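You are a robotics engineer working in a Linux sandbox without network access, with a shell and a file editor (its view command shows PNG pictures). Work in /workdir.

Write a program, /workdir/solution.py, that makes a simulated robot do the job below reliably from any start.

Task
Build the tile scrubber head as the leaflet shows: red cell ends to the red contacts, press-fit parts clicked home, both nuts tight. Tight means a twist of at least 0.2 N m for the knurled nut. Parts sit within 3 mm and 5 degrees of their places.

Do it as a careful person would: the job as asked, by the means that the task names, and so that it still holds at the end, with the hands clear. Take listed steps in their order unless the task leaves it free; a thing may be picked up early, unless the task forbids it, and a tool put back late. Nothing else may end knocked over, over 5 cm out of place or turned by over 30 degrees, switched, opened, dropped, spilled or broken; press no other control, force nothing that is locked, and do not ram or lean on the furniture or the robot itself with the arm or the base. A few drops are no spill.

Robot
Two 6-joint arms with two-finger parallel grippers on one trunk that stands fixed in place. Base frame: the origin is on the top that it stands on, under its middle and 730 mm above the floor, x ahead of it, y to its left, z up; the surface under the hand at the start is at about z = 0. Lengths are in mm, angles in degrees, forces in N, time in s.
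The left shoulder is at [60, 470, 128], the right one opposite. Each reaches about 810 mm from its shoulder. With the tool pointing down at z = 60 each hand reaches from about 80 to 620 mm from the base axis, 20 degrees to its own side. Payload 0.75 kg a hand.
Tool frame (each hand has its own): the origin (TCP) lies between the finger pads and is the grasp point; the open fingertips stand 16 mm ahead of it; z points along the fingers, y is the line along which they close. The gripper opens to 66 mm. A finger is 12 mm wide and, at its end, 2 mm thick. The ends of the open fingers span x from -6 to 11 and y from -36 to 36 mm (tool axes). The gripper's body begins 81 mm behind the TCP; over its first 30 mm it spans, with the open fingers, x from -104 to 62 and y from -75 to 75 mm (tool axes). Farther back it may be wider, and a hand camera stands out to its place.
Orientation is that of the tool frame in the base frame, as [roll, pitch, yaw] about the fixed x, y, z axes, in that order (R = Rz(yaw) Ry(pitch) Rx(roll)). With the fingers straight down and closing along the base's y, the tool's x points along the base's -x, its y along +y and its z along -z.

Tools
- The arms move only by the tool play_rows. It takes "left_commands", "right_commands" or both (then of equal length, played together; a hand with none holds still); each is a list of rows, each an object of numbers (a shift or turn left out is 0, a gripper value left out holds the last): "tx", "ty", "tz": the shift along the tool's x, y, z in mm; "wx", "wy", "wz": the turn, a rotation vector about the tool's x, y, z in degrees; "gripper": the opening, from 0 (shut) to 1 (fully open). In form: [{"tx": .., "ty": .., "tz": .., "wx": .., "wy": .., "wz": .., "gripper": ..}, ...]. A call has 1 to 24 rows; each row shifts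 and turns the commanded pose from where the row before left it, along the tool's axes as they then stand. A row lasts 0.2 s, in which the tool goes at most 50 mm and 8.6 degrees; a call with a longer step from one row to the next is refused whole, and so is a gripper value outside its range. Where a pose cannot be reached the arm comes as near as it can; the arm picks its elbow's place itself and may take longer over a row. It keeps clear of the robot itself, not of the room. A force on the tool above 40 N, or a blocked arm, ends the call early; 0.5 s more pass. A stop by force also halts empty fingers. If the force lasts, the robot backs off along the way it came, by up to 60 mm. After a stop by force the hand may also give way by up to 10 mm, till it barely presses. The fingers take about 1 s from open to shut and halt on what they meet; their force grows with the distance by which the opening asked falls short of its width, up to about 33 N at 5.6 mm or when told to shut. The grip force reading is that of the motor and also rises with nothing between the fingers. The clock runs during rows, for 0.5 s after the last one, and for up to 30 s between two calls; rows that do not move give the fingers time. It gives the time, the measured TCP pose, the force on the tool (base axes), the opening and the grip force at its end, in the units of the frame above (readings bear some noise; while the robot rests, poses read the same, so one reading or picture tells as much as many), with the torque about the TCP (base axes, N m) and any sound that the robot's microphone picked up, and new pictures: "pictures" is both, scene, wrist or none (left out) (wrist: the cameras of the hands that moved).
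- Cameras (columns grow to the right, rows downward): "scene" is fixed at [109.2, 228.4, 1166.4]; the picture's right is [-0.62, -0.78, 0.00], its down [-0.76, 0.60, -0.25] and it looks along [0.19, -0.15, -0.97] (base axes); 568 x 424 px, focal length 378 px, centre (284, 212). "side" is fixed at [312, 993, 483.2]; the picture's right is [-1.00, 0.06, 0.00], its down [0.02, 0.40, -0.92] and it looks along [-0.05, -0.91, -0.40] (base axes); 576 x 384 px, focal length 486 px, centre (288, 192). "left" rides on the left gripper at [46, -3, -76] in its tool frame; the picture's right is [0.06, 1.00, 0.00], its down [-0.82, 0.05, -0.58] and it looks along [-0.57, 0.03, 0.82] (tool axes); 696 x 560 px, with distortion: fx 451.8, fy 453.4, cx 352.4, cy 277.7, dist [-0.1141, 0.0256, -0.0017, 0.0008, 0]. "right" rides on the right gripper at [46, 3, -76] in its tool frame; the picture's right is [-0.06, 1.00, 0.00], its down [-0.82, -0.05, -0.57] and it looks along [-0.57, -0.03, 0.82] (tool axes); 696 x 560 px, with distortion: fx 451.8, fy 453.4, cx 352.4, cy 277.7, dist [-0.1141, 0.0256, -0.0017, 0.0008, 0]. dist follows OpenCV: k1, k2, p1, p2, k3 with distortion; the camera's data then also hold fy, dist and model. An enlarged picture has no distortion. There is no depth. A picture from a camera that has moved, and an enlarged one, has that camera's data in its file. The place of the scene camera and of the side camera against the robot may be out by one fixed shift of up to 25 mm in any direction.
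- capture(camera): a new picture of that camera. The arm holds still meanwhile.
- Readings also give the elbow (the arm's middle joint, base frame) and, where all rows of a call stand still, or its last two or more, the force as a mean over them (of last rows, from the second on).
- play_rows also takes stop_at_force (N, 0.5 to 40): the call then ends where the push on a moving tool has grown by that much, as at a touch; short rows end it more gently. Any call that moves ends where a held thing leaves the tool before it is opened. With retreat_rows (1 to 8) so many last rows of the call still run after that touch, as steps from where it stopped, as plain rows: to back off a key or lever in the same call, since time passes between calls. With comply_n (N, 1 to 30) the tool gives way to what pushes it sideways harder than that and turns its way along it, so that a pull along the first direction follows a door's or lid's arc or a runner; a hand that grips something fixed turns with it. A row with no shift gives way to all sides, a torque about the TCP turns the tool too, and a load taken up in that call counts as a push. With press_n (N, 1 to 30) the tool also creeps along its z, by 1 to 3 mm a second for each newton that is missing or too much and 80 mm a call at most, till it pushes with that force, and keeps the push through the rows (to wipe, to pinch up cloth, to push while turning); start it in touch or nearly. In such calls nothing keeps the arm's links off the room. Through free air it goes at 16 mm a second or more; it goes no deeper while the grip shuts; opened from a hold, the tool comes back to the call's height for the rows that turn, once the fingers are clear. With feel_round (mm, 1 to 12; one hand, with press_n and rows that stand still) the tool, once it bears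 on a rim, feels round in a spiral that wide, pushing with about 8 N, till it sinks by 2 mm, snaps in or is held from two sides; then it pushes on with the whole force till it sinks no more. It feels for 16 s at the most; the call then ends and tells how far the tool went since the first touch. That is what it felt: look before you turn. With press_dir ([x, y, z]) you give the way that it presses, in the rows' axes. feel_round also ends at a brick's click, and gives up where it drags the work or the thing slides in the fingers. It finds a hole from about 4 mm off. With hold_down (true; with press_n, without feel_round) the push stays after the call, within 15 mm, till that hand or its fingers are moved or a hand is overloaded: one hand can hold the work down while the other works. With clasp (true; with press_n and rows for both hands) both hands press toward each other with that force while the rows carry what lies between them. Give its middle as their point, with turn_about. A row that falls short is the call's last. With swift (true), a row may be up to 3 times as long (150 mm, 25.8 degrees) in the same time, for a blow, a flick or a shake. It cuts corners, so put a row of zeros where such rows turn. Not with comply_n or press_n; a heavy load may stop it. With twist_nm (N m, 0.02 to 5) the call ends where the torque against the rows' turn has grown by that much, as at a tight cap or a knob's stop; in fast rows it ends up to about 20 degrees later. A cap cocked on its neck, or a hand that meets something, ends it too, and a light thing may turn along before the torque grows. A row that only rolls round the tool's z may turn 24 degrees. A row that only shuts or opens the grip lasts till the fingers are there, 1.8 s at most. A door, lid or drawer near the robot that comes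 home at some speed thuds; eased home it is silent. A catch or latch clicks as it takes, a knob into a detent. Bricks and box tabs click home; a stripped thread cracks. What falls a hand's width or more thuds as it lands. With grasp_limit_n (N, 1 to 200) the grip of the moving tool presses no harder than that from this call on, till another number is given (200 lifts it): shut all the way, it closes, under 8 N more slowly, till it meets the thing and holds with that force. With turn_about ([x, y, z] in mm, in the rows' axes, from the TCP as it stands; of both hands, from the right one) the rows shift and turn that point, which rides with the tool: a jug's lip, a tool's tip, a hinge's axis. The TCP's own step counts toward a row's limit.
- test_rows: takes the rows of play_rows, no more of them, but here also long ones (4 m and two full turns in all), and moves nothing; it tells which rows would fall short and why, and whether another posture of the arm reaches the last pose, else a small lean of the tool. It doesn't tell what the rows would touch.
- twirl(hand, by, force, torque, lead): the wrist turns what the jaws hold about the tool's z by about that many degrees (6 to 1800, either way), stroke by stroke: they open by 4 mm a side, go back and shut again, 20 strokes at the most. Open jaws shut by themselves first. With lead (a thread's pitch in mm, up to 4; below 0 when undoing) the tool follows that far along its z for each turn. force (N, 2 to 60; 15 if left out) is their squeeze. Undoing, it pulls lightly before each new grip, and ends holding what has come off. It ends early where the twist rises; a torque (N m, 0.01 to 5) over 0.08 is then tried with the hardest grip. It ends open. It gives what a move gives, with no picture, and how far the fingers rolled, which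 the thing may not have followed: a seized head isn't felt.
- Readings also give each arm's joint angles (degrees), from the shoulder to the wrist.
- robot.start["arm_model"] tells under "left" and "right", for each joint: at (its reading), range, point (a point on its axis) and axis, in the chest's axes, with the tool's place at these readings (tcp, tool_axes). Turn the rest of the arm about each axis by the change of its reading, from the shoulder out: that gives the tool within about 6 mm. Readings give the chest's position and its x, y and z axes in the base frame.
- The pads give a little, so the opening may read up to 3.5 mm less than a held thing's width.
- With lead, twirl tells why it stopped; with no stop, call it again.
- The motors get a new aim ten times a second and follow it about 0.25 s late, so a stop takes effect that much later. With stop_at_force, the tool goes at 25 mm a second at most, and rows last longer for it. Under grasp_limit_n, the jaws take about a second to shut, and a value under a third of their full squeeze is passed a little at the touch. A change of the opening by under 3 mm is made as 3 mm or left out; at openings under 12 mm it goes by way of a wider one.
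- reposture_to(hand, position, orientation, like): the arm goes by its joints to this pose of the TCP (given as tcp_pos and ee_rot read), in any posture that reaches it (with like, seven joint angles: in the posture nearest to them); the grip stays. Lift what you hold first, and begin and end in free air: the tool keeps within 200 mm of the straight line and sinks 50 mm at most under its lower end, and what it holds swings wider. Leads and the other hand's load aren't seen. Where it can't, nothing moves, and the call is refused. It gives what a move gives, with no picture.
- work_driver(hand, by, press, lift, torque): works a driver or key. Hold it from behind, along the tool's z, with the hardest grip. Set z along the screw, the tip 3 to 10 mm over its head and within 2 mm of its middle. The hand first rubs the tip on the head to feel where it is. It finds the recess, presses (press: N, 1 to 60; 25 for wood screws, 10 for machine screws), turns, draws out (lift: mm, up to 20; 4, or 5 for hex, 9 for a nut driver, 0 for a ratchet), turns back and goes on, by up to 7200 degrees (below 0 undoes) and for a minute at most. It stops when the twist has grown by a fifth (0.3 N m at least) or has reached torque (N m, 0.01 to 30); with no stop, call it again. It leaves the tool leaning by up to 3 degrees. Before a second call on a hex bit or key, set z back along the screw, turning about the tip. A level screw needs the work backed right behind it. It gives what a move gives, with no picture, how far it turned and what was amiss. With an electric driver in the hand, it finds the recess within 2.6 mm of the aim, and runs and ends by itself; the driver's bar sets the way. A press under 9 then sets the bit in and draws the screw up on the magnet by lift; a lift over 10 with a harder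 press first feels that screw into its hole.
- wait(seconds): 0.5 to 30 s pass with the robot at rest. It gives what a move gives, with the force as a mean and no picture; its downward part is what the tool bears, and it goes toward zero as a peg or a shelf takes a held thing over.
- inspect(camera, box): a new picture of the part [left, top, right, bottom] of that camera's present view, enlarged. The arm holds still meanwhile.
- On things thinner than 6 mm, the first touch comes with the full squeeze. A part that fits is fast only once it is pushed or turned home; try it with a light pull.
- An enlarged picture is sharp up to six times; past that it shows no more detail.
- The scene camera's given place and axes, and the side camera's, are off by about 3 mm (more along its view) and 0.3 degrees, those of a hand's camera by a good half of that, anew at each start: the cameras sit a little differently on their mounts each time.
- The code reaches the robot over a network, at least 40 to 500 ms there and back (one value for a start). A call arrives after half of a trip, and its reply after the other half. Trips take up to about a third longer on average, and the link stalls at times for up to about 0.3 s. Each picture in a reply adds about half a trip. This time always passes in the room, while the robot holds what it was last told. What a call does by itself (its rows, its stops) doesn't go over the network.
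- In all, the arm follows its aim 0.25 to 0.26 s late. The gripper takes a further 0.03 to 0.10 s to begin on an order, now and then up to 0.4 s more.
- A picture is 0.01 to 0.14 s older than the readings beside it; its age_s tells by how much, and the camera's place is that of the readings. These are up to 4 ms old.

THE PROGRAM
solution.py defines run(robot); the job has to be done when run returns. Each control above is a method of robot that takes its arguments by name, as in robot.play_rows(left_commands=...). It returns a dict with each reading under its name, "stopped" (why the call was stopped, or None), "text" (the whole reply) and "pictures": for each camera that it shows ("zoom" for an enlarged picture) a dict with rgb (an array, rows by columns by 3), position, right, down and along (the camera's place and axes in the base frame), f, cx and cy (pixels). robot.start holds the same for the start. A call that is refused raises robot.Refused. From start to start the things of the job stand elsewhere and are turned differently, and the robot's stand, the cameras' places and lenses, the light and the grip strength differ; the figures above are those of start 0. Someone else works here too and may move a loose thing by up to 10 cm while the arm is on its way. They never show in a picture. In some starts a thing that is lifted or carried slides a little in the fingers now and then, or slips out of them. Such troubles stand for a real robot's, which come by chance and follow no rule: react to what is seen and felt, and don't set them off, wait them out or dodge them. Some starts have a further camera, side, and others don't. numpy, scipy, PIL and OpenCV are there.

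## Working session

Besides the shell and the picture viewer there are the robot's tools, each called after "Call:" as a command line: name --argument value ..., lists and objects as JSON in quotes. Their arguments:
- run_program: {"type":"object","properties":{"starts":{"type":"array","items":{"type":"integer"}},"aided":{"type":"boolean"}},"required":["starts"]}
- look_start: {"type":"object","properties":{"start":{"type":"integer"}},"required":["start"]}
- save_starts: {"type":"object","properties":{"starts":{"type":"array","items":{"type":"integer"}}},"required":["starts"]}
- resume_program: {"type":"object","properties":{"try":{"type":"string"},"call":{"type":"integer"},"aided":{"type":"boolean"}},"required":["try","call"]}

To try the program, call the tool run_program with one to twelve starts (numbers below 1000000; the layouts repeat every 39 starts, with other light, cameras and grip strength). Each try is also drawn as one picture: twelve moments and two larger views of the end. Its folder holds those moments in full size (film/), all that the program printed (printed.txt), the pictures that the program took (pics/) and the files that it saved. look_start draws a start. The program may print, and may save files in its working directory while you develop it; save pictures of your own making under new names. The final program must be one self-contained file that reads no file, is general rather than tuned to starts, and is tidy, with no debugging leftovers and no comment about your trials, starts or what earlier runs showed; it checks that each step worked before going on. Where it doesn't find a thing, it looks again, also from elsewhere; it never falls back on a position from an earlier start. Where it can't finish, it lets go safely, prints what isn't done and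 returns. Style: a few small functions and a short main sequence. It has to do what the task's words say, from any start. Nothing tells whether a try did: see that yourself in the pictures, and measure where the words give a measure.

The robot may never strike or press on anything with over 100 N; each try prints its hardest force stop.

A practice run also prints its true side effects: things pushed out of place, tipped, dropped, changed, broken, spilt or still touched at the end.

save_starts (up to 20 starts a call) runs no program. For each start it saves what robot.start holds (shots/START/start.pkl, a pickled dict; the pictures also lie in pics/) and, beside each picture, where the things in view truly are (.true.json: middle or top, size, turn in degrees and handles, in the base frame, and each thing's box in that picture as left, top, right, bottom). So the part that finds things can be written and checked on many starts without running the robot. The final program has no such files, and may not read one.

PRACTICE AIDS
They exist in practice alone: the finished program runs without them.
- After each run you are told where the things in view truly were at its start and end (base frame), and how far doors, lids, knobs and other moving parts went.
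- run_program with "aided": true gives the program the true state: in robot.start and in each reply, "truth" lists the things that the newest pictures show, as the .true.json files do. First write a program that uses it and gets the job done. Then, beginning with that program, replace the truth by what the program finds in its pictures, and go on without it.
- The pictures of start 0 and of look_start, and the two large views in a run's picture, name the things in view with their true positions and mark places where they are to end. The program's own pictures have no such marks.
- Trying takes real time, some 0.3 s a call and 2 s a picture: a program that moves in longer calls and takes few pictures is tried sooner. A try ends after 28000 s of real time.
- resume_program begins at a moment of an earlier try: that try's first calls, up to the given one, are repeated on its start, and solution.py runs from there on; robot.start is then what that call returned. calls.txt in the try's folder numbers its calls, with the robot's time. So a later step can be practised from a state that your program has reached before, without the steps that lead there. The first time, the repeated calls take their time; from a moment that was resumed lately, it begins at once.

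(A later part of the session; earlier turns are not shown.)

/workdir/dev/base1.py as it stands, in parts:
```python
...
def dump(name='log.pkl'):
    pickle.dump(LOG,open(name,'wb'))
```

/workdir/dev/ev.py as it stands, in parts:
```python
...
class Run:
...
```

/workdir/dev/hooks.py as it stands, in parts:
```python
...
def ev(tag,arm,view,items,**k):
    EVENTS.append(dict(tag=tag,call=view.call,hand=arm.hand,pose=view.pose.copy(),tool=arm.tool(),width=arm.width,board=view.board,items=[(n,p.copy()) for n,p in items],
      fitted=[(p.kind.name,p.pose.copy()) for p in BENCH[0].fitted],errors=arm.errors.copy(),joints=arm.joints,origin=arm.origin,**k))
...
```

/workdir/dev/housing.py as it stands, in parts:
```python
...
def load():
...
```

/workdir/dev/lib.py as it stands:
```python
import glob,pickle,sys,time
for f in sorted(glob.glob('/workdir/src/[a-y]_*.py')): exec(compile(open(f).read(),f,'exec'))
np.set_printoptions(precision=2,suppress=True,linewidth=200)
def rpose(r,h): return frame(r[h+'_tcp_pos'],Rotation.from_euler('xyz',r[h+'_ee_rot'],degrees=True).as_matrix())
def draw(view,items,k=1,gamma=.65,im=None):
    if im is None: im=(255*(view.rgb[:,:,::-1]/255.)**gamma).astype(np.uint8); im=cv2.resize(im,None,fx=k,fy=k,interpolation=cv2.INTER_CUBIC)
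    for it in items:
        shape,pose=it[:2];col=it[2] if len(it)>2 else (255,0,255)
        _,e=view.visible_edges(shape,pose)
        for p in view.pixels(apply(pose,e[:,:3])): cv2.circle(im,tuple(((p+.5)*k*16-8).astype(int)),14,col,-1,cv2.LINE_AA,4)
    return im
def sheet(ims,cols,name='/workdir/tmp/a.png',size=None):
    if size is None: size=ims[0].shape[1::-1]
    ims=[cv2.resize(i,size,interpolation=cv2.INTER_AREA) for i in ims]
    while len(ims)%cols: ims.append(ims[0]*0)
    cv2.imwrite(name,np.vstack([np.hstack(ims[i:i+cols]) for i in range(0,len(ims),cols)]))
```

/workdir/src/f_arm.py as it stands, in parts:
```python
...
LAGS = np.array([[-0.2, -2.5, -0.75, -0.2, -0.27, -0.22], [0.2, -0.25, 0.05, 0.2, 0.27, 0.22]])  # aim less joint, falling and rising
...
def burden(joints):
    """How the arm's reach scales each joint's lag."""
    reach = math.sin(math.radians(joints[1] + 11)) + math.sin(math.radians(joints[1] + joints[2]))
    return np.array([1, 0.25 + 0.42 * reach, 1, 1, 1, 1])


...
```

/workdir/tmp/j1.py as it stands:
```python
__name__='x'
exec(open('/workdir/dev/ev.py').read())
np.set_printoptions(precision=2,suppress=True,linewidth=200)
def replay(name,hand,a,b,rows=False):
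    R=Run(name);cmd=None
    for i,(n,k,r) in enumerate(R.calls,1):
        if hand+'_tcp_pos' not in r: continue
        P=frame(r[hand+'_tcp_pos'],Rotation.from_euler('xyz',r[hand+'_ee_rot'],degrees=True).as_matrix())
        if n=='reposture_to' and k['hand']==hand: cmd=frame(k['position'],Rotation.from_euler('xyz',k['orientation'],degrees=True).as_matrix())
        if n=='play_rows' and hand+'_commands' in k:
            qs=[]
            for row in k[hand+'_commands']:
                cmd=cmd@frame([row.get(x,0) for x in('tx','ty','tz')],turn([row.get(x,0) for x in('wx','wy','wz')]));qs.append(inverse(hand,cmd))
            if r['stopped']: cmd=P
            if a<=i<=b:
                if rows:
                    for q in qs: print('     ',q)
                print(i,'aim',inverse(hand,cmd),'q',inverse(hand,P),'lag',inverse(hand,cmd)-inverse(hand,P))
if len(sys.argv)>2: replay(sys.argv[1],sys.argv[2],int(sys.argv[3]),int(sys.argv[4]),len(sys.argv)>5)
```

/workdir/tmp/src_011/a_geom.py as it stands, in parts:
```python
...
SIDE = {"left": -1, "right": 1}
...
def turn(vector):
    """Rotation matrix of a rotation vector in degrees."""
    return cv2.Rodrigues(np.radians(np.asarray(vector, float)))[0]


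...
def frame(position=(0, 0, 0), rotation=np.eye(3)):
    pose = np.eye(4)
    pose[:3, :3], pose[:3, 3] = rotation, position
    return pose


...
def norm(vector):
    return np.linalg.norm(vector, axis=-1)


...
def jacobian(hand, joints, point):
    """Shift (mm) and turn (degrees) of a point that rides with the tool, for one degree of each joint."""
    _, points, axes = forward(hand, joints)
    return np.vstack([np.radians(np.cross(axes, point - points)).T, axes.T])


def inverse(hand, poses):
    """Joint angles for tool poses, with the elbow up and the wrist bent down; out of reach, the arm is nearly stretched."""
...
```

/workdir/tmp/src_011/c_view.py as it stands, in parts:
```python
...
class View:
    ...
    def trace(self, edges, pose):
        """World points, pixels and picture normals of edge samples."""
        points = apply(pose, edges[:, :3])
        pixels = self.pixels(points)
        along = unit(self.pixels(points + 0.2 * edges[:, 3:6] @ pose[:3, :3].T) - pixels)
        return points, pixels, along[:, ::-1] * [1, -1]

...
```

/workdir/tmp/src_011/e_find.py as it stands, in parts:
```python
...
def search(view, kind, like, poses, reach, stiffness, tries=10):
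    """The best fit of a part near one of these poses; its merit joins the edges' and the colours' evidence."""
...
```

```bash
cd /workdir; cat > tmp/j3.py <<'E'
import numpy as np,re,glob
np.set_printoptions(precision=2,suppress=True,linewidth=200,sign=' ',floatmode='fixed')
D=np.load('tmp/lags.npy');out=[]
for d in sorted(glob.glob('runs/012_start*')):
    s=int(d.split('start')[1])
    for l in open(d+'/trace.txt'):
        if 'stroke from' in l:
            c=int(l.split()[0]);v=[np.array(x.split(),float) for x in re.findall(r'\[([^\]]*)\]',l)]
            i=np.flatnonzero((D[:,0]==s)&(D[:,2]==c))
            if not len(i): continue
            i=i[0];a,b=D[i-1],D[i]
            out.append((b[5],'%2d:%3d q2 %3.0f q3 %3.0f dq3 %5.2f way3 %2d lag3 %5.2f>%5.2f lag2 %5.2f>%5.2f lag5 %5.2f(%2d)'%(s,c,b[4],b[5],b[5]-a[5],b[17],a[11],b[11],a[10],b[10],b[13],b[19])+' from %s to %s'%(v[0],v[1])))
for _,l in sorted(out,key=lambda x:x[0])[::1]: print(l)
E
python3 tmp/j3.py | cut -c1-170 | awk 'NR>14' | head -90
```

```text
 0: 99 q2  47 q3  40 dq3 -0.06 way3  1 lag3 -0.87>-0.35 lag2 -0.09>-0.41 lag5 -0.03(-1) from [ 1.10 -0.70 -0.30] to [ 0.20 -0.40 -1.80]
 0: 98 q2  47 q3  41 dq3  0.45 way3  1 lag3 -1.34>-0.87 lag2 -0.22>-0.09 lag5  0.46(-1) from [ 0.90 -0.10 14.60] to [ 1.10 -0.70 -0.30]
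 0:100 q2  47 q3  41 dq3  0.07 way3 -1 lag3 -0.35>-0.49 lag2 -0.41>-0.47 lag5  0.24( 1) from [ 0.20 -0.40 -1.80] to [ 0.50  0.00 -2.00]
 0:142 q2  48 q3  41 dq3  1.01 way3  1 lag3 -2.05>-1.50 lag2  0.58> 0.21 lag5  0.47(-1) from [-1.50  2.90 -6.90] to [-1.70  3.30 -8.90]
 0:101 q2  47 q3  41 dq3  0.82 way3  1 lag3 -0.49>-1.24 lag2 -0.47>-0.48 lag5  0.78( 1) from [ 0.50  0.00 -2.00] to [-0.40 -1.20 -5.40]
 0:143 q2  47 q3  42 dq3  1.13 way3  1 lag3 -1.50>-1.62 lag2  0.21> 0.33 lag5  0.37(-1) from [-1.70  3.30 -8.90] to [-3.20  3.10 -7.00]
 9:111 q2  47 q3  42 dq3  0.08 way3 -1 lag3  0.20>-0.40 lag2 -0.64>-0.45 lag5  0.12( 1) from [-0.70 -2.00  8.30] to [-1.20 -0.00 -1.70]
 0:131 q2  45 q3  44 dq3  1.37 way3  1 lag3 -0.61>-1.71 lag2 -0.41> 0.10 lag5  0.67(-1) from [ 0.20  4.40 -0.00] to [-0.60  1.50 -5.80]
 9:121 q2  46 q3  44 dq3  0.38 way3  1 lag3 -0.76>-0.69 lag2 -0.24>-0.21 lag5  0.33(-1) from [-0.70 -1.10  8.50] to [-0.10 -1.20 -1.40]
 9:122 q2  46 q3  45 dq3  0.26 way3  1 lag3 -0.69>-0.57 lag2 -0.21>-0.33 lag5  0.51( 1) from [-0.20 -1.50 -1.50] to [-0.60 -0.90 -2.30]
 0:135 q2  45 q3  45 dq3 -2.02 way3 -1 lag3 -1.12>-2.35 lag2  0.13> 0.54 lag5  1.04( 1) from [ 0.50  3.40 -5.10] to [-1.30  1.50 -5.40]
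 1:168 q2  44 q3  45 dq3 -0.17 way3  1 lag3 -1.19>-0.07 lag2 -0.14>-0.45 lag5 -0.32(-1) from [-0.90 -2.30 -4.40] to [ 0.60  0.50 -5.50]
 0:132 q2  44 q3  45 dq3  1.18 way3  1 lag3 -1.71>-1.52 lag2  0.10> 0.20 lag5  0.41(-1) from [-0.80  2.00 -5.40] to [-1.00  2.70 -5.00]
 0:133 q2  44 q3  46 dq3  1.11 way3  1 lag3 -1.52>-1.45 lag2  0.20> 0.26 lag5  0.38(-1) from [-0.80  2.90 -5.00] to [-0.90  3.30 -5.00]
 0: 93 q2  43 q3  46 dq3 -0.11 way3  1 lag3 -0.60>-0.26 lag2 -0.29>-0.67 lag5 -0.46(-1) from [ 0.30 -1.50 -2.50] to [-0.40 -0.80 -4.20]
 0: 92 q2  43 q3  47 dq3  0.22 way3  1 lag3 -1.54>-0.60 lag2  0.03>-0.29 lag5  0.27( 1) from [-1.30  1.80 11.40] to [ 0.50 -1.60 -3.20]
 0:134 q2  43 q3  47 dq3  0.78 way3  1 lag3 -1.45>-1.12 lag2  0.26> 0.13 lag5  0.45(-1) from [-0.70  3.40 -5.10] to [ 0.60  3.30 -5.30]
 2:121 q2  42 q3  47 dq3  0.18 way3  1 lag3 -0.96>-0.61 lag2  0.07>-0.10 lag5  0.12(-1) from [ 0.10 -0.00 10.30] to [ 0.80 -0.00 -1.00]
 9:131 q2  44 q3  48 dq3  0.15 way3 -1 lag3  0.02>-0.47 lag2 -0.29>-0.17 lag5  0.21( 1) from [-0.40 -1.00  8.00] to [-0.10  0.10  0.20]
 8: 37 q2  41 q3  48 dq3  0.11 way3  1 lag3 -0.77>-0.42 lag2  0.05>-0.16 lag5  0.31( 1) from [ 0.60 -1.90 12.80] to [-0.10 -0.30 -0.50]
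 2:126 q2  41 q3  51 dq3  0.49 way3 -1 lag3 -0.22>-0.94 lag2  0.02> 0.11 lag5  0.12(-1) from [-0.10  1.10 14.20] to [ 0.60  1.30 -1.20]
 2:127 q2  41 q3  51 dq3  0.05 way3  1 lag3 -0.94>-0.50 lag2  0.11>-0.06 lag5 -0.02(-1) from [ 0.60  1.30 -1.20] to [ 1.50  0.90 -1.20]
 2:128 q2  41 q3  51 dq3  0.49 way3  1 lag3 -0.50>-0.94 lag2 -0.06> 0.07 lag5  0.19( 1) from [ 1.50  0.90 -1.20] to [ 0.30  1.60 -1.80]
 2:129 q2  41 q3  52 dq3  0.80 way3  1 lag3 -0.94>-1.25 lag2  0.07> 0.15 lag5  0.23(-1) from [ 0.30  1.60 -1.80] to [-2.60  0.80 -3.10]
 8: 98 q2  37 q3  53 dq3 -0.03 way3  1 lag3 -0.75>-0.24 lag2 -0.26>-0.68 lag5 -0.33(-1) from [-1.10 -1.20  7.00] to [-0.50 -0.40 -3.60]
 2: 92 q2  48 q3  54 dq3  0.36 way3 -1 lag3  0.78>-0.64 lag2 -0.82>-0.52 lag5 -0.05(-1) from [-1.30 -1.30 -3.10] to [-0.40 -1.10 -2.20]
 2: 93 q2  48 q3  54 dq3  0.01 way3  1 lag3 -0.64>-0.29 lag2 -0.52>-0.70 lag5 -0.19(-1) from [-0.40 -1.10 -2.20] to [-0.60 -0.40 -2.00]
 2: 94 q2  48 q3  54 dq3  0.16 way3  0 lag3 -0.29>-0.44 lag2 -0.70>-0.76 lag5  0.29( 1) from [-0.60 -0.40 -2.00] to [-1.50  0.30 -2.30]
 3: 74 q2  41 q3  55 dq3  0.09 way3 -1 lag3 -0.13>-0.46 lag2 -0.36>-0.37 lag5  0.18( 1) from [ 1.10 -3.10 11.90] to [-0.10  0.00 -0.60]
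 2:105 q2  52 q3  56 dq3 -0.35 way3 -1 lag3 -0.06>-0.05 lag2 -0.43>-0.61 lag5 -0.04( 1) from [-2.60  1.30 -0.70] to [ 0.70 -0.50 -0.60]
 2: 85 q2  41 q3  56 dq3  0.07 way3  1 lag3 -1.34>-0.45 lag2  0.18>-0.21 lag5 -0.23(-1) from [-0.40  2.20  1.50] to [ 0.30  1.00 -5.70]
 2:104 q2  51 q3  57 dq3 -0.34 way3 -1 lag3  0.09>-0.06 lag2 -0.29>-0.43 lag5 -0.36(-1) from [-2.30 -1.00 -0.80] to [-2.60  1.30 -0.70]
 6: 38 q2  51 q3  57 dq3 -0.32 way3  1 lag3 -0.50> 0.13 lag2 -0.49>-0.53 lag5  0.17( 1) from [ 2.00 -0.10  1.50] to [ 1.10 -1.60  1.60]
 6: 39 q2  51 q3  58 dq3  0.41 way3 -1 lag3  0.13>-0.61 lag2 -0.53>-0.23 lag5  0.70( 1) from [ 1.10 -1.60  1.60] to [ 1.00 -0.20  0.30]
13: 88 q2  39 q3  58 dq3 -0.11 way3  1 lag3 -0.42>-0.22 lag2 -0.64>-0.80 lag5 -0.37(-1) from [-2.30 -0.80 -2.60] to [-0.60  0.30 -2.10]
13: 87 q2  39 q3  59 dq3  0.09 way3  1 lag3 -0.62>-0.42 lag2 -0.43>-0.64 lag5 -0.09( 1) from [ 1.80  1.30  7.10] to [-2.20 -0.70 -2.90]
 9:101 q2  37 q3  60 dq3  0.08 way3  1 lag3 -1.36>-0.45 lag2 -0.27>-0.43 lag5  0.02(-1) from [-1.90  0.90  4.70] to [-0.10 -0.60 -2.10]
 3: 94 q2  38 q3  61 dq3 -0.09 way3 -1 lag3 -0.08>-0.46 lag2 -0.33>-0.49 lag5  0.27( 1) from [ 2.50  0.10  9.80] to [ 0.70  0.50  0.00]
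13: 94 q2  38 q3  61 dq3  0.12 way3 -1 lag3 -0.19>-0.48 lag2 -3.05>-0.73 lag5 -0.43(-1) from [-2.20 -0.30 -1.30] to [-1.90 -0.20 -1.40]
 3: 49 q2  43 q3  63 dq3  0.03 way3 -1 lag3 -0.00>-0.45 lag2 -0.22>-0.31 lag5 -0.40(-1) from [-0.60 -0.00  2.20] to [-0.00  0.80 -0.10]
13: 95 q2  37 q3  63 dq3  2.24 way3  1 lag3 -0.48>-0.15 lag2 -0.73>-1.02 lag5 -0.01(-1) from [-1.90 -0.20 -1.50] to [-0.30 -0.20 -4.50]
 8:114 q2  31 q3  64 dq3 -0.00 way3  1 lag3 -0.83>-0.29 lag2 -0.39>-0.56 lag5 -0.02(-1) from [-3.00  0.60 10.60] to [ 1.60 -0.60 -1.80]
 8:115 q2  31 q3  64 dq3  0.00 way3  0 lag3 -0.29>-0.30 lag2 -0.56>-0.59 lag5  0.32( 1) from [ 1.10 -0.60 -1.30] to [ 0.10  0.20 -1.30]
 1:126 q2  32 q3  66 dq3 -0.17 way3 -1 lag3  0.11>-0.01 lag2 -2.73>-0.44 lag5 -0.49(-1) from [-0.90  0.80  8.80] to [-0.80  0.10 -0.50]
 2: 48 q2  35 q3  66 dq3 -1.41 way3 -1 lag3 -0.54>-1.69 lag2 -0.38> 0.11 lag5  0.59( 1) from [ 1.10  0.70  5.60] to [-1.50  2.10 -2.00]
 2: 50 q2  35 q3  67 dq3 -0.02 way3  1 lag3 -0.77>-0.44 lag2 -0.24>-0.51 lag5  0.02(-1) from [-2.00  0.20 -3.70] to [-1.20 -1.00 -3.30]
 2: 49 q2  35 q3  67 dq3  0.31 way3  1 lag3 -1.69>-0.77 lag2  0.11>-0.24 lag5 -0.03(-1) from [-1.20  1.70 -2.40] to [-2.00  0.20 -3.60]
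13:100 q2  34 q3  68 dq3  0.08 way3 -1 lag3 -0.19>-0.48 lag2 -3.25>-0.68 lag5 -0.29(-1) from [ 0.00 -1.30 -0.20] to [ 1.00 -0.90  1.00]
13:101 q2  34 q3  68 dq3  0.11 way3  1 lag3 -0.48>-0.50 lag2 -0.68>-0.64 lag5 -0.19(-1) from [ 0.90 -0.80  1.00] to [ 0.70 -0.50  0.50]
13:106 q2  33 q3  71 dq3 -0.09 way3 -1 lag3  0.02>-0.31 lag2 -3.40>-0.71 lag5 -0.46(-1) from [ 0.10 -1.20  1.80] to [ 0.40 -0.30  0.20]
 6: 69 q2  33 q3  71 dq3  0.13 way3  1 lag3 -1.31>-0.35 lag2  0.09>-0.26 lag5 -0.23(-1) from [-3.10  0.40  6.30] to [-0.80  0.60 -2.20]
 8: 33 q2  28 q3  83 dq3 -0.05 way3  0 lag3 -0.29>-0.25 lag2 -0.30>-0.39 lag5 -0.49(-1) from [-0.50  2.10  0.40] to [-1.20 -1.40 -0.30]
 8: 32 q2  28 q3  83 dq3 -0.00 way3 -1 lag3  0.58>-0.29 lag2 -0.43>-0.30 lag5 -0.23( 1) from [ 0.30 -1.10  1.70] to [-0.50  2.10  0.40]
 9: 54 q2  20 q3  86 dq3  2.71 way3  1 lag3 -0.58> 0.07 lag2 -2.01>-0.21 lag5 -0.30(-1) from [ 3.30  3.60 -0.10] to [ 0.00 -0.20  1.20]
 9: 58 q2  21 q3  88 dq3 -0.06 way3 -1 lag3 -0.27>-0.31 lag2  1.85> 2.37 lag5 -0.63(-1) from [ 0.50 -0.60 10.00] to [ 0.50 -0.80  9.90]
 9: 57 q2  21 q3  88 dq3 -0.11 way3  0 lag3 -0.38>-0.27 lag2  1.43> 1.85 lag5 -0.67(-1) from [ 0.40 -0.60 10.10] to [ 0.50 -0.60 10.00]
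 9: 56 q2  21 q3  89 dq3  0.01 way3 -1 lag3  0.47>-0.38 lag2  0.66> 1.43 lag5 -0.49(-1) from [ 0.40 -0.80 10.10] to [ 0.40 -0.60 10.10]
 6: 65 q2  27 q3  89 dq3  0.15 way3 -1 lag3  0.25>-0.30 lag2 -0.32>-0.14 lag5  0.21( 1) from [ 0.40 -0.60  1.60] to [ 0.30  0.30  1.30]
 9: 77 q2  20 q3 100 dq3  0.10 way3 -1 lag3  0.34>-0.41 lag2 -2.39>-0.13 lag5  0.47( 1) from [ 1.40 -0.70 -1.30] to [-1.10  0.20 -5.90]
 9: 78 q2  20 q3 100 dq3  0.03 way3  1 lag3 -0.41>-0.34 lag2 -0.13>-0.14 lag5  0.13( 1) from [-1.10  0.20 -5.90] to [-1.20  0.90 -2.90]
 9: 79 q2  20 q3 100 dq3  0.08 way3  1 lag3 -0.34>-0.39 lag2 -0.14>-0.05 lag5 -0.11(-1) from [-1.20  0.90 -2.90] to [ 1.00  0.30 -1.10]
 2: 43 q2  29 q3 101 dq3 -0.04 way3 -1 lag3 -0.20>-0.38 lag2 -0.09>-0.09 lag5 -0.09(-1) from [-1.40  0.30 -2.60] to [-0.30 -0.00 -0.70]
 8: 92 q2  12 q3 112 dq3 -0.04 way3 -1 lag3  0.42>-0.23 lag2 -0.42>-0.18 lag5  0.37( 1) from [ 0.70  0.90  1.40] to [ 0.90  1.00  1.70]
 8: 93 q2  12 q3 112 dq3  0.04 way3 -1 lag3 -0.23>-0.31 lag2 -0.18>-0.11 lag5  0.58( 1) from [ 0.90  1.00  1.70] to [ 1.00  0.90  1.10]
```

```bash
cd /workdir; grep -c REACH runs/012_start*/trace.txt | tr '\n' ' '; echo; python3 tmp/j1.py 012:0 left 123 150 | cut -c1-170; python3 tmp/j1.py 012:0 left 131 133 r | cut -c1-170
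```

```text
runs/012_start0/trace.txt:0 runs/012_start1/trace.txt:0 runs/012_start13/trace.txt:0 runs/012_start2/trace.txt:0 runs/012_start3/trace.txt:0 runs/012_start6/trace.txt:0 runs/012_start7/trace.txt:0 runs/012_start8/trace.txt:0 runs/012_start9/trace.txt:0 
125 aim [  -3.      6.2   107.52   11.     75.11 -132.16] q [  -2.96    5.87  108.24   10.57   75.19 -131.79] lag [-0.04  0.33 -0.71  0.43 -0.08 -0.38]
126 aim [  -1.53    9.82  114.73   12.99   63.78 -130.67] q [  -1.71    9.6   114.79   12.3    63.97 -130.74] lag [ 0.18  0.22 -0.06  0.69 -0.19  0.08]
127 aim [  -1.27   11.29  115.6    13.26   61.57 -131.19] q [  -1.41   11.08  115.77   12.6    61.54 -130.77] lag [ 0.15  0.22 -0.17  0.66  0.03 -0.42]
128 aim [  -1.27   11.29  115.6    13.26   61.57 -131.19] q [  -1.42   11.12  115.86   13.06   61.42 -131.22] lag [ 0.15  0.17 -0.26  0.2   0.16  0.03]
129 aim [  -1.45    6.8   113.56   12.52   65.53 -130.16] q [  -1.64    8.44  114.62   12.35   64.91 -130.64] lag [ 0.19 -1.64 -1.07  0.17  0.62  0.48]
130 aim [49.78 44.79 41.59  1.31 77.05 -9.9 ] q [ 49.65  45.19  42.2    1.2   77.39 -10.05] lag [ 0.13 -0.41 -0.61  0.11 -0.34  0.15]
131 aim [49.98 45.18 41.86  1.81 76.35 -9.74] q [ 49.74  45.08  43.57   1.57  75.68 -10.07] lag [ 0.23  0.1  -1.71  0.23  0.67  0.33]
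132 aim [50.07 44.62 43.23  1.19 75.24 -9.64] q [ 49.74  44.42  44.75   1.46  74.83 -10.14] lag [ 0.33  0.2  -1.52 -0.27  0.41  0.5 ]
133 aim [50.13 44.11 44.41  1.13 74.32 -9.6 ] q [ 49.84  43.84  45.86   1.11  73.94 -10.06] lag [ 0.3   0.26 -1.45  0.03  0.38  0.46]
134 aim [50.19 43.62 45.52  1.54 73.42 -9.53] q [49.8  43.49 46.64  0.95 72.98 -9.85] lag [ 0.39  0.13 -1.12  0.6   0.45  0.32]
135 aim [50.29 45.08 42.28  1.13 75.78 -9.34] q [50.09 44.54 44.63  0.77 74.73 -9.73] lag [ 0.2   0.54 -2.35  0.35  1.04  0.39]
136 aim [50.13 45.43 44.35  0.95 75.12 -9.73] q [50.01 44.71 45.52  0.7  73.46 -9.69] lag [ 0.12  0.73 -1.17  0.24  1.67 -0.03]
137 aim [50.06 45.58 45.32  0.87 73.91 -9.69] q [50.01 44.6  45.76  0.72 73.23 -9.7 ] lag [ 0.05  0.99 -0.44  0.15  0.68  0.01]
138 aim [50.05 45.01 42.52  0.64 75.87 -9.31] q [50.01 44.77 44.73  0.33 75.05 -9.23] lag [ 0.04  0.25 -2.21  0.31  0.82 -0.08]
139 aim [ 50.82  44.77  36.32  -1.25  81.87 146.98] q [ 50.83  44.38  38.58  -1.58  81.12 146.86] lag [-0.01  0.39 -2.26  0.34  0.75  0.12]
140 aim [ 50.83  47.83  36.16  -1.28  82.01 150.31] q [ 50.8   47.43  38.01  -1.49  81.24 150.32] lag [ 0.02  0.4  -1.85  0.21  0.77 -0.01]
141 aim [ 50.32  48.63  37.52  -0.55  81.33 149.7 ] q [ 50.39  48.05  39.56  -0.92  80.51 150.03] lag [-0.07  0.58 -2.05  0.37  0.82 -0.33]
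142 aim [ 50.68  47.93  39.07  -0.99  80.19 149.66] q [ 50.45  47.72  40.58  -1.09  79.72 150.03] lag [ 0.23  0.21 -1.5   0.1   0.47 -0.38]
143 aim [ 50.7   47.28  40.09  -0.61  79.37 149.61] q [ 50.58  46.95  41.71  -1.1   79.   150.01] lag [ 0.12  0.33 -1.62  0.49  0.37 -0.4 ]
144 aim [ 50.37  48.99  36.22  -0.61  82.12 149.57] q [ 50.47  48.43  39.    -1.    80.87 149.9 ] lag [-0.1   0.56 -2.78  0.39  1.25 -0.33]
145 aim [  50.37   49.15   36.22   -0.61   82.12 -150.43] q [  50.36   49.34   37.64   -0.76   80.94 -149.73] lag [ 0.02 -0.19 -1.42  0.15  1.18 -0.7 ]
146 aim [ 50.37  49.15  36.22  -0.61  82.12 150.  ] q [ 50.35  49.44  37.62  -0.97  81.73 150.02] lag [ 0.03 -0.29 -1.4   0.36  0.38 -0.02]
147 aim [  50.37   49.31   36.22   -0.61   82.12 -150.  ] q [  50.41   49.51   37.79   -0.62   80.79 -149.87] lag [-0.03 -0.2  -1.57  0.01  1.33 -0.13]
148 aim [ 50.37  49.31  36.22  -0.61  82.12 150.  ] q [ 50.37  49.57  38.42  -0.89  81.16 149.71] lag [ 0.   -0.26 -2.2   0.28  0.96  0.29]
149 aim [ 49.65  49.45  37.96   0.91  82.65 -37.79] q [ 49.65  49.45  37.96   0.91  82.65 -37.79] lag [0. 0. 0. 0. 0. 0.]
150 aim [ 49.65  49.45  37.96   0.91  82.65 150.  ] q [ 49.83  49.59  38.16   0.53  82.38 150.05] lag [-0.18 -0.14 -0.2   0.39  0.27 -0.05]
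      [ 49.55  43.06  41.8    1.2   77.2  -10.26]
      [ 49.46  42.    41.86   0.88  76.85 -10.57]
      [ 49.67  43.99  41.86   1.22  76.85 -10.31]
      [ 49.83  44.76  41.86   1.51  76.65 -10.04]
      [49.93 45.04 41.86  1.71 76.45 -9.84]
      [49.98 45.18 41.86  1.81 76.35 -9.74]
      [49.98 45.18 41.86  1.81 76.35 -9.74]
131 aim [49.98 45.18 41.86  1.81 76.35 -9.74] q [ 49.74  45.08  43.57   1.57  75.68 -10.07] lag [ 0.23  0.1  -1.71  0.23  0.67  0.33]
      [ 49.67  43.06  42.95   1.91  75.85 -10.24]
      [ 49.53  41.36  43.23   2.07  75.74 -10.54]
      [ 49.77  43.41  43.23   1.76  75.74 -10.22]
      [49.92 44.2  43.23  1.49 75.54 -9.94]
      [50.02 44.48 43.23  1.29 75.34 -9.74]
      [50.07 44.62 43.23  1.19 75.24 -9.64]
      [50.07 44.62 43.23  1.19 75.24 -9.64]
132 aim [50.07 44.62 43.23  1.19 75.24 -9.64] q [ 49.74  44.42  44.75   1.46  74.83 -10.14] lag [ 0.33  0.2  -1.52 -0.27  0.41  0.5 ]
      [ 49.68  42.42  44.17   1.69  75.03 -10.28]
      [ 49.54  40.75  44.41   2.08  74.82 -10.6 ]
      [ 49.82  42.88  44.41   1.72  74.82 -10.2 ]
      [49.98 43.69 44.41  1.43 74.62 -9.9 ]
      [50.08 43.97 44.41  1.23 74.42 -9.7 ]
      [50.13 44.11 44.41  1.13 74.32 -9.6 ]
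      [50.13 44.11 44.41  1.13 74.32 -9.6 ]
133 aim [50.13 44.11 44.41  1.13 74.32 -9.6 ] q [ 49.84  43.84  45.86   1.11  73.94 -10.06] lag [ 0.3   0.26 -1.45  0.03  0.38  0.46]
```

```bash
cd /workdir; cat > tmp/ikdata.py <<'E'
__name__='x'
exec(open('/workdir/dev/ev.py').read())
import re
# sequences of calls per arm: (targets, measured q, free flag)
S=[]
for d in sorted(glob.glob('runs/012_start*')):
    name='012:'+d.split('start')[1];R=Run(name)
    tags=collections.defaultdict(str)
    for l in open(d+'/trace.txt'):
        if l[:4].strip().isdigit(): tags[int(l[:4])]+=l[11:]
    for hand in SIDE:
        cmd=None;seq=[]
        for i,(n,k,r) in enumerate(R.calls,1):
            if hand+'_tcp_pos' not in r: continue
            P=rpose(r,hand);q=inverse(hand,P)
            if n=='reposture_to' and k['hand']==hand:
                cmd=frame(k['position'],Rotation.from_euler('xyz',k['orientation'],degrees=True).as_matrix());seq.append(dict(reset=inverse(hand,cmd),q=q,call=i))
            if n=='play_rows' and hand+'_commands' in k:
                T=[]
                for row in k[hand+'_commands']:
                    for _ in range(1):
                        step=np.array([row.get(x,0) for x in('tx','ty','tz','wx','wy','wz')])
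                        T.append(cmd@frame(step[:3]/2,turn(step[3:]/2)));cmd=cmd@frame(step[:3],turn(step[3:]));T.append(cmd)
                if r['stopped']: cmd=P;seq.append(dict(reset=q,q=q,call=i,stop=1));continue
                t=tags[i];free=not re.search('dip|wiggle|roll|fingers|let go',t)
                seq.append(dict(T=np.array(T),q=q,call=i,free=free,tag=t[:200]))
        S.append((name,hand,seq))
pickle.dump(S,open('tmp/ikdata.pkl','wb'))
print(sum(len(s[2]) for s in S),sum(c.get('free',0) for s in S for c in s[2]),sum(len(c.get('T',[])) for s in S for c in s[2]))
E
python3 tmp/ikdata.py; which gcc cc g++ clang; python3 -c "import numba" ; python3 -c "import mujoco"
```

```text
873 546 17528which: no gcc in (/usr/local/sbin:/usr/local/bin:/usr/sbin:/usr/bin:/sbin:/bin)
which: no cc in (/usr/local/sbin:/usr/local/bin:/usr/sbin:/usr/bin:/sbin:/bin)
which: no g++ in (/usr/local/sbin:/usr/local/bin:/usr/sbin:/usr/bin:/sbin:/bin)
which: no clang in (/usr/local/sbin:/usr/local/bin:/usr/sbin:/usr/bin:/sbin:/bin)
Traceback (most recent call last):
  File "<string>", line 1, in <module>
    import numba
ModuleNotFoundError: No module named 'numba'
```

```bash
cd /workdir; cat > tmp/ikfit.py <<'E'
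exec(open('/workdir/dev/lib.py').read())
import os
if not os.path.exists('tmp/ikpre.pkl'):
    S=pickle.load(open('tmp/ikdata.pkl','rb'))
    for name,hand,seq in S:
        for c in seq:
            if 'T' in c:
                c['Q']=inverse(hand,c['T']);c['J']=np.array([jacobian(hand,q,T[:3,3]) for q,T in zip(c['Q'],c['T'])]);c['B']=np.array([burden(q) for q in c['Q']])
    pickle.dump(S,open('tmp/ikpre.pkl','wb'))
S=pickle.load(open('tmp/ikpre.pkl','rb'))
def sim(w,P,maxit=30):
    lam,tolp,tolr,N=P.T;out=[];meta=[]
    W=np.r_[[1e-3*57.2958]*3,[w]*3][:,None]
    for name,hand,seq in S:
        for c in seq:
            if 'reset' in c: last=c['reset'];r=np.zeros((len(P),6));q=np.tile(c['q'],(len(P),1));continue
            for Q,J,B in zip(c['Q'],c['J'],c['B']):
                d=Q-last;d[5]=(d[5]+180)%360-180;r=r-d;last=Q
                U,s,Vt=np.linalg.svd(W*J);f=lam[:,None]**2/(s**2+lam[:,None]**2);z=r@Vt.T;JV=J@Vt.T
                act=np.ones(len(P),bool)
                for it in range(maxit):
                    e=z@JV.T;act&=((norm(e[:,:3])>tolp)|(norm(e[:,3:])>tolr))&(it<N)
                    if not act.any(): break
                    z[act]*=f[act]
                r=z@Vt
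                q=np.clip(q,Q+r-LAGS[1]*B,Q+r-LAGS[0]*B)
            if c['free']: out.append(q-c['q']);meta.append((name,hand,c['call'],c['q'][2],'stroke' in c['tag']))
            q=np.tile(c['q'],(len(P),1))
    return np.array(out),meta
if __name__=='__main__':
  res=[]
  for w in (0.1,0.3,1):
    P=np.array([(l,tp,tr,N) for l in (1e-3,.01,.02,.03,.05,.1) for tp,tr in ((.1,.1),(.5,.3),(1,.6),(1.5,.6),(2,1.1),(3,1.1)) for N in (1,2,4,10,30)])
    t=time.time();E,meta=sim(w,P);m=np.array([x[3]<75 for x in meta])
    A=np.abs(E[m]-np.median(E[m],axis=0)).clip(0,1).mean(axis=0)
    for p,a in zip(P,A): res.append((a[[1,2,4]].sum(),w,p,a))
    print(w,time.time()-t,m.sum(),'exact',A[4],flush=True)
  for x in sorted(res,key=lambda x:x[0])[:20]: print('%.3f'%x[0],x[1],x[2].tolist(),x[3].round(3).tolist())
E
OMP_NUM_THREADS=1 timeout 550 python3 tmp/ikfit.py | cut -c1-200
```

```text
0.1 4.274580240249634 251 exact [0.09 0.29 0.35 0.12 0.28 0.15]
0.3 2.616971731185913 251 exact [0.09 0.29 0.35 0.12 0.28 0.15]
1 2.5243802070617676 251 exact [0.09 0.29 0.35 0.12 0.28 0.15]
0.910 1 [0.001, 1.0, 0.6, 1.0] [0.091, 0.286, 0.348, 0.125, 0.277, 0.147]
0.910 1 [0.001, 1.0, 0.6, 2.0] [0.091, 0.286, 0.348, 0.125, 0.277, 0.147]
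0.910 1 [0.001, 1.0, 0.6, 4.0] [0.091, 0.286, 0.348, 0.125, 0.277, 0.147]
0.910 1 [0.001, 1.0, 0.6, 10.0] [0.091, 0.286, 0.348, 0.125, 0.277, 0.147]
0.910 1 [0.001, 1.0, 0.6, 30.0] [0.091, 0.286, 0.348, 0.125, 0.277, 0.147]
0.910 0.3 [0.001, 1.0, 0.6, 1.0] [0.091, 0.286, 0.348, 0.125, 0.277, 0.147]
0.910 0.3 [0.001, 1.0, 0.6, 2.0] [0.091, 0.286, 0.348, 0.125, 0.277, 0.147]
0.910 0.3 [0.001, 1.0, 0.6, 4.0] [0.091, 0.286, 0.348, 0.125, 0.277, 0.147]
0.910 0.3 [0.001, 1.0, 0.6, 10.0] [0.091, 0.286, 0.348, 0.125, 0.277, 0.147]
0.910 0.3 [0.001, 1.0, 0.6, 30.0] [0.091, 0.286, 0.348, 0.125, 0.277, 0.147]
0.910 0.1 [0.001, 1.0, 0.6, 1.0] [0.091, 0.286, 0.348, 0.125, 0.277, 0.147]
0.910 0.1 [0.001, 1.0, 0.6, 2.0] [0.091, 0.286, 0.348, 0.125, 0.277, 0.147]
0.910 0.1 [0.001, 1.0, 0.6, 4.0] [0.091, 0.286, 0.348, 0.125, 0.277, 0.147]
0.910 0.1 [0.001, 1.0, 0.6, 10.0] [0.091, 0.286, 0.348, 0.125, 0.277, 0.147]
0.910 0.1 [0.001, 1.0, 0.6, 30.0] [0.091, 0.286, 0.348, 0.125, 0.277, 0.147]
0.910 1 [0.01, 1.0, 0.6, 1.0] [0.09, 0.286, 0.347, 0.125, 0.277, 0.147]
0.910 1 [0.01, 1.0, 0.6, 2.0] [0.09, 0.286, 0.347, 0.125, 0.277, 0.147]
0.910 1 [0.01, 1.0, 0.6, 4.0] [0.09, 0.286, 0.347, 0.125, 0.277, 0.147]
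0.910 1 [0.01, 1.0, 0.6, 10.0] [0.09, 0.286, 0.347, 0.125, 0.277, 0.147]
0.910 1 [0.01, 1.0, 0.6, 30.0] [0.09, 0.286, 0.347, 0.125, 0.277, 0.147]
```

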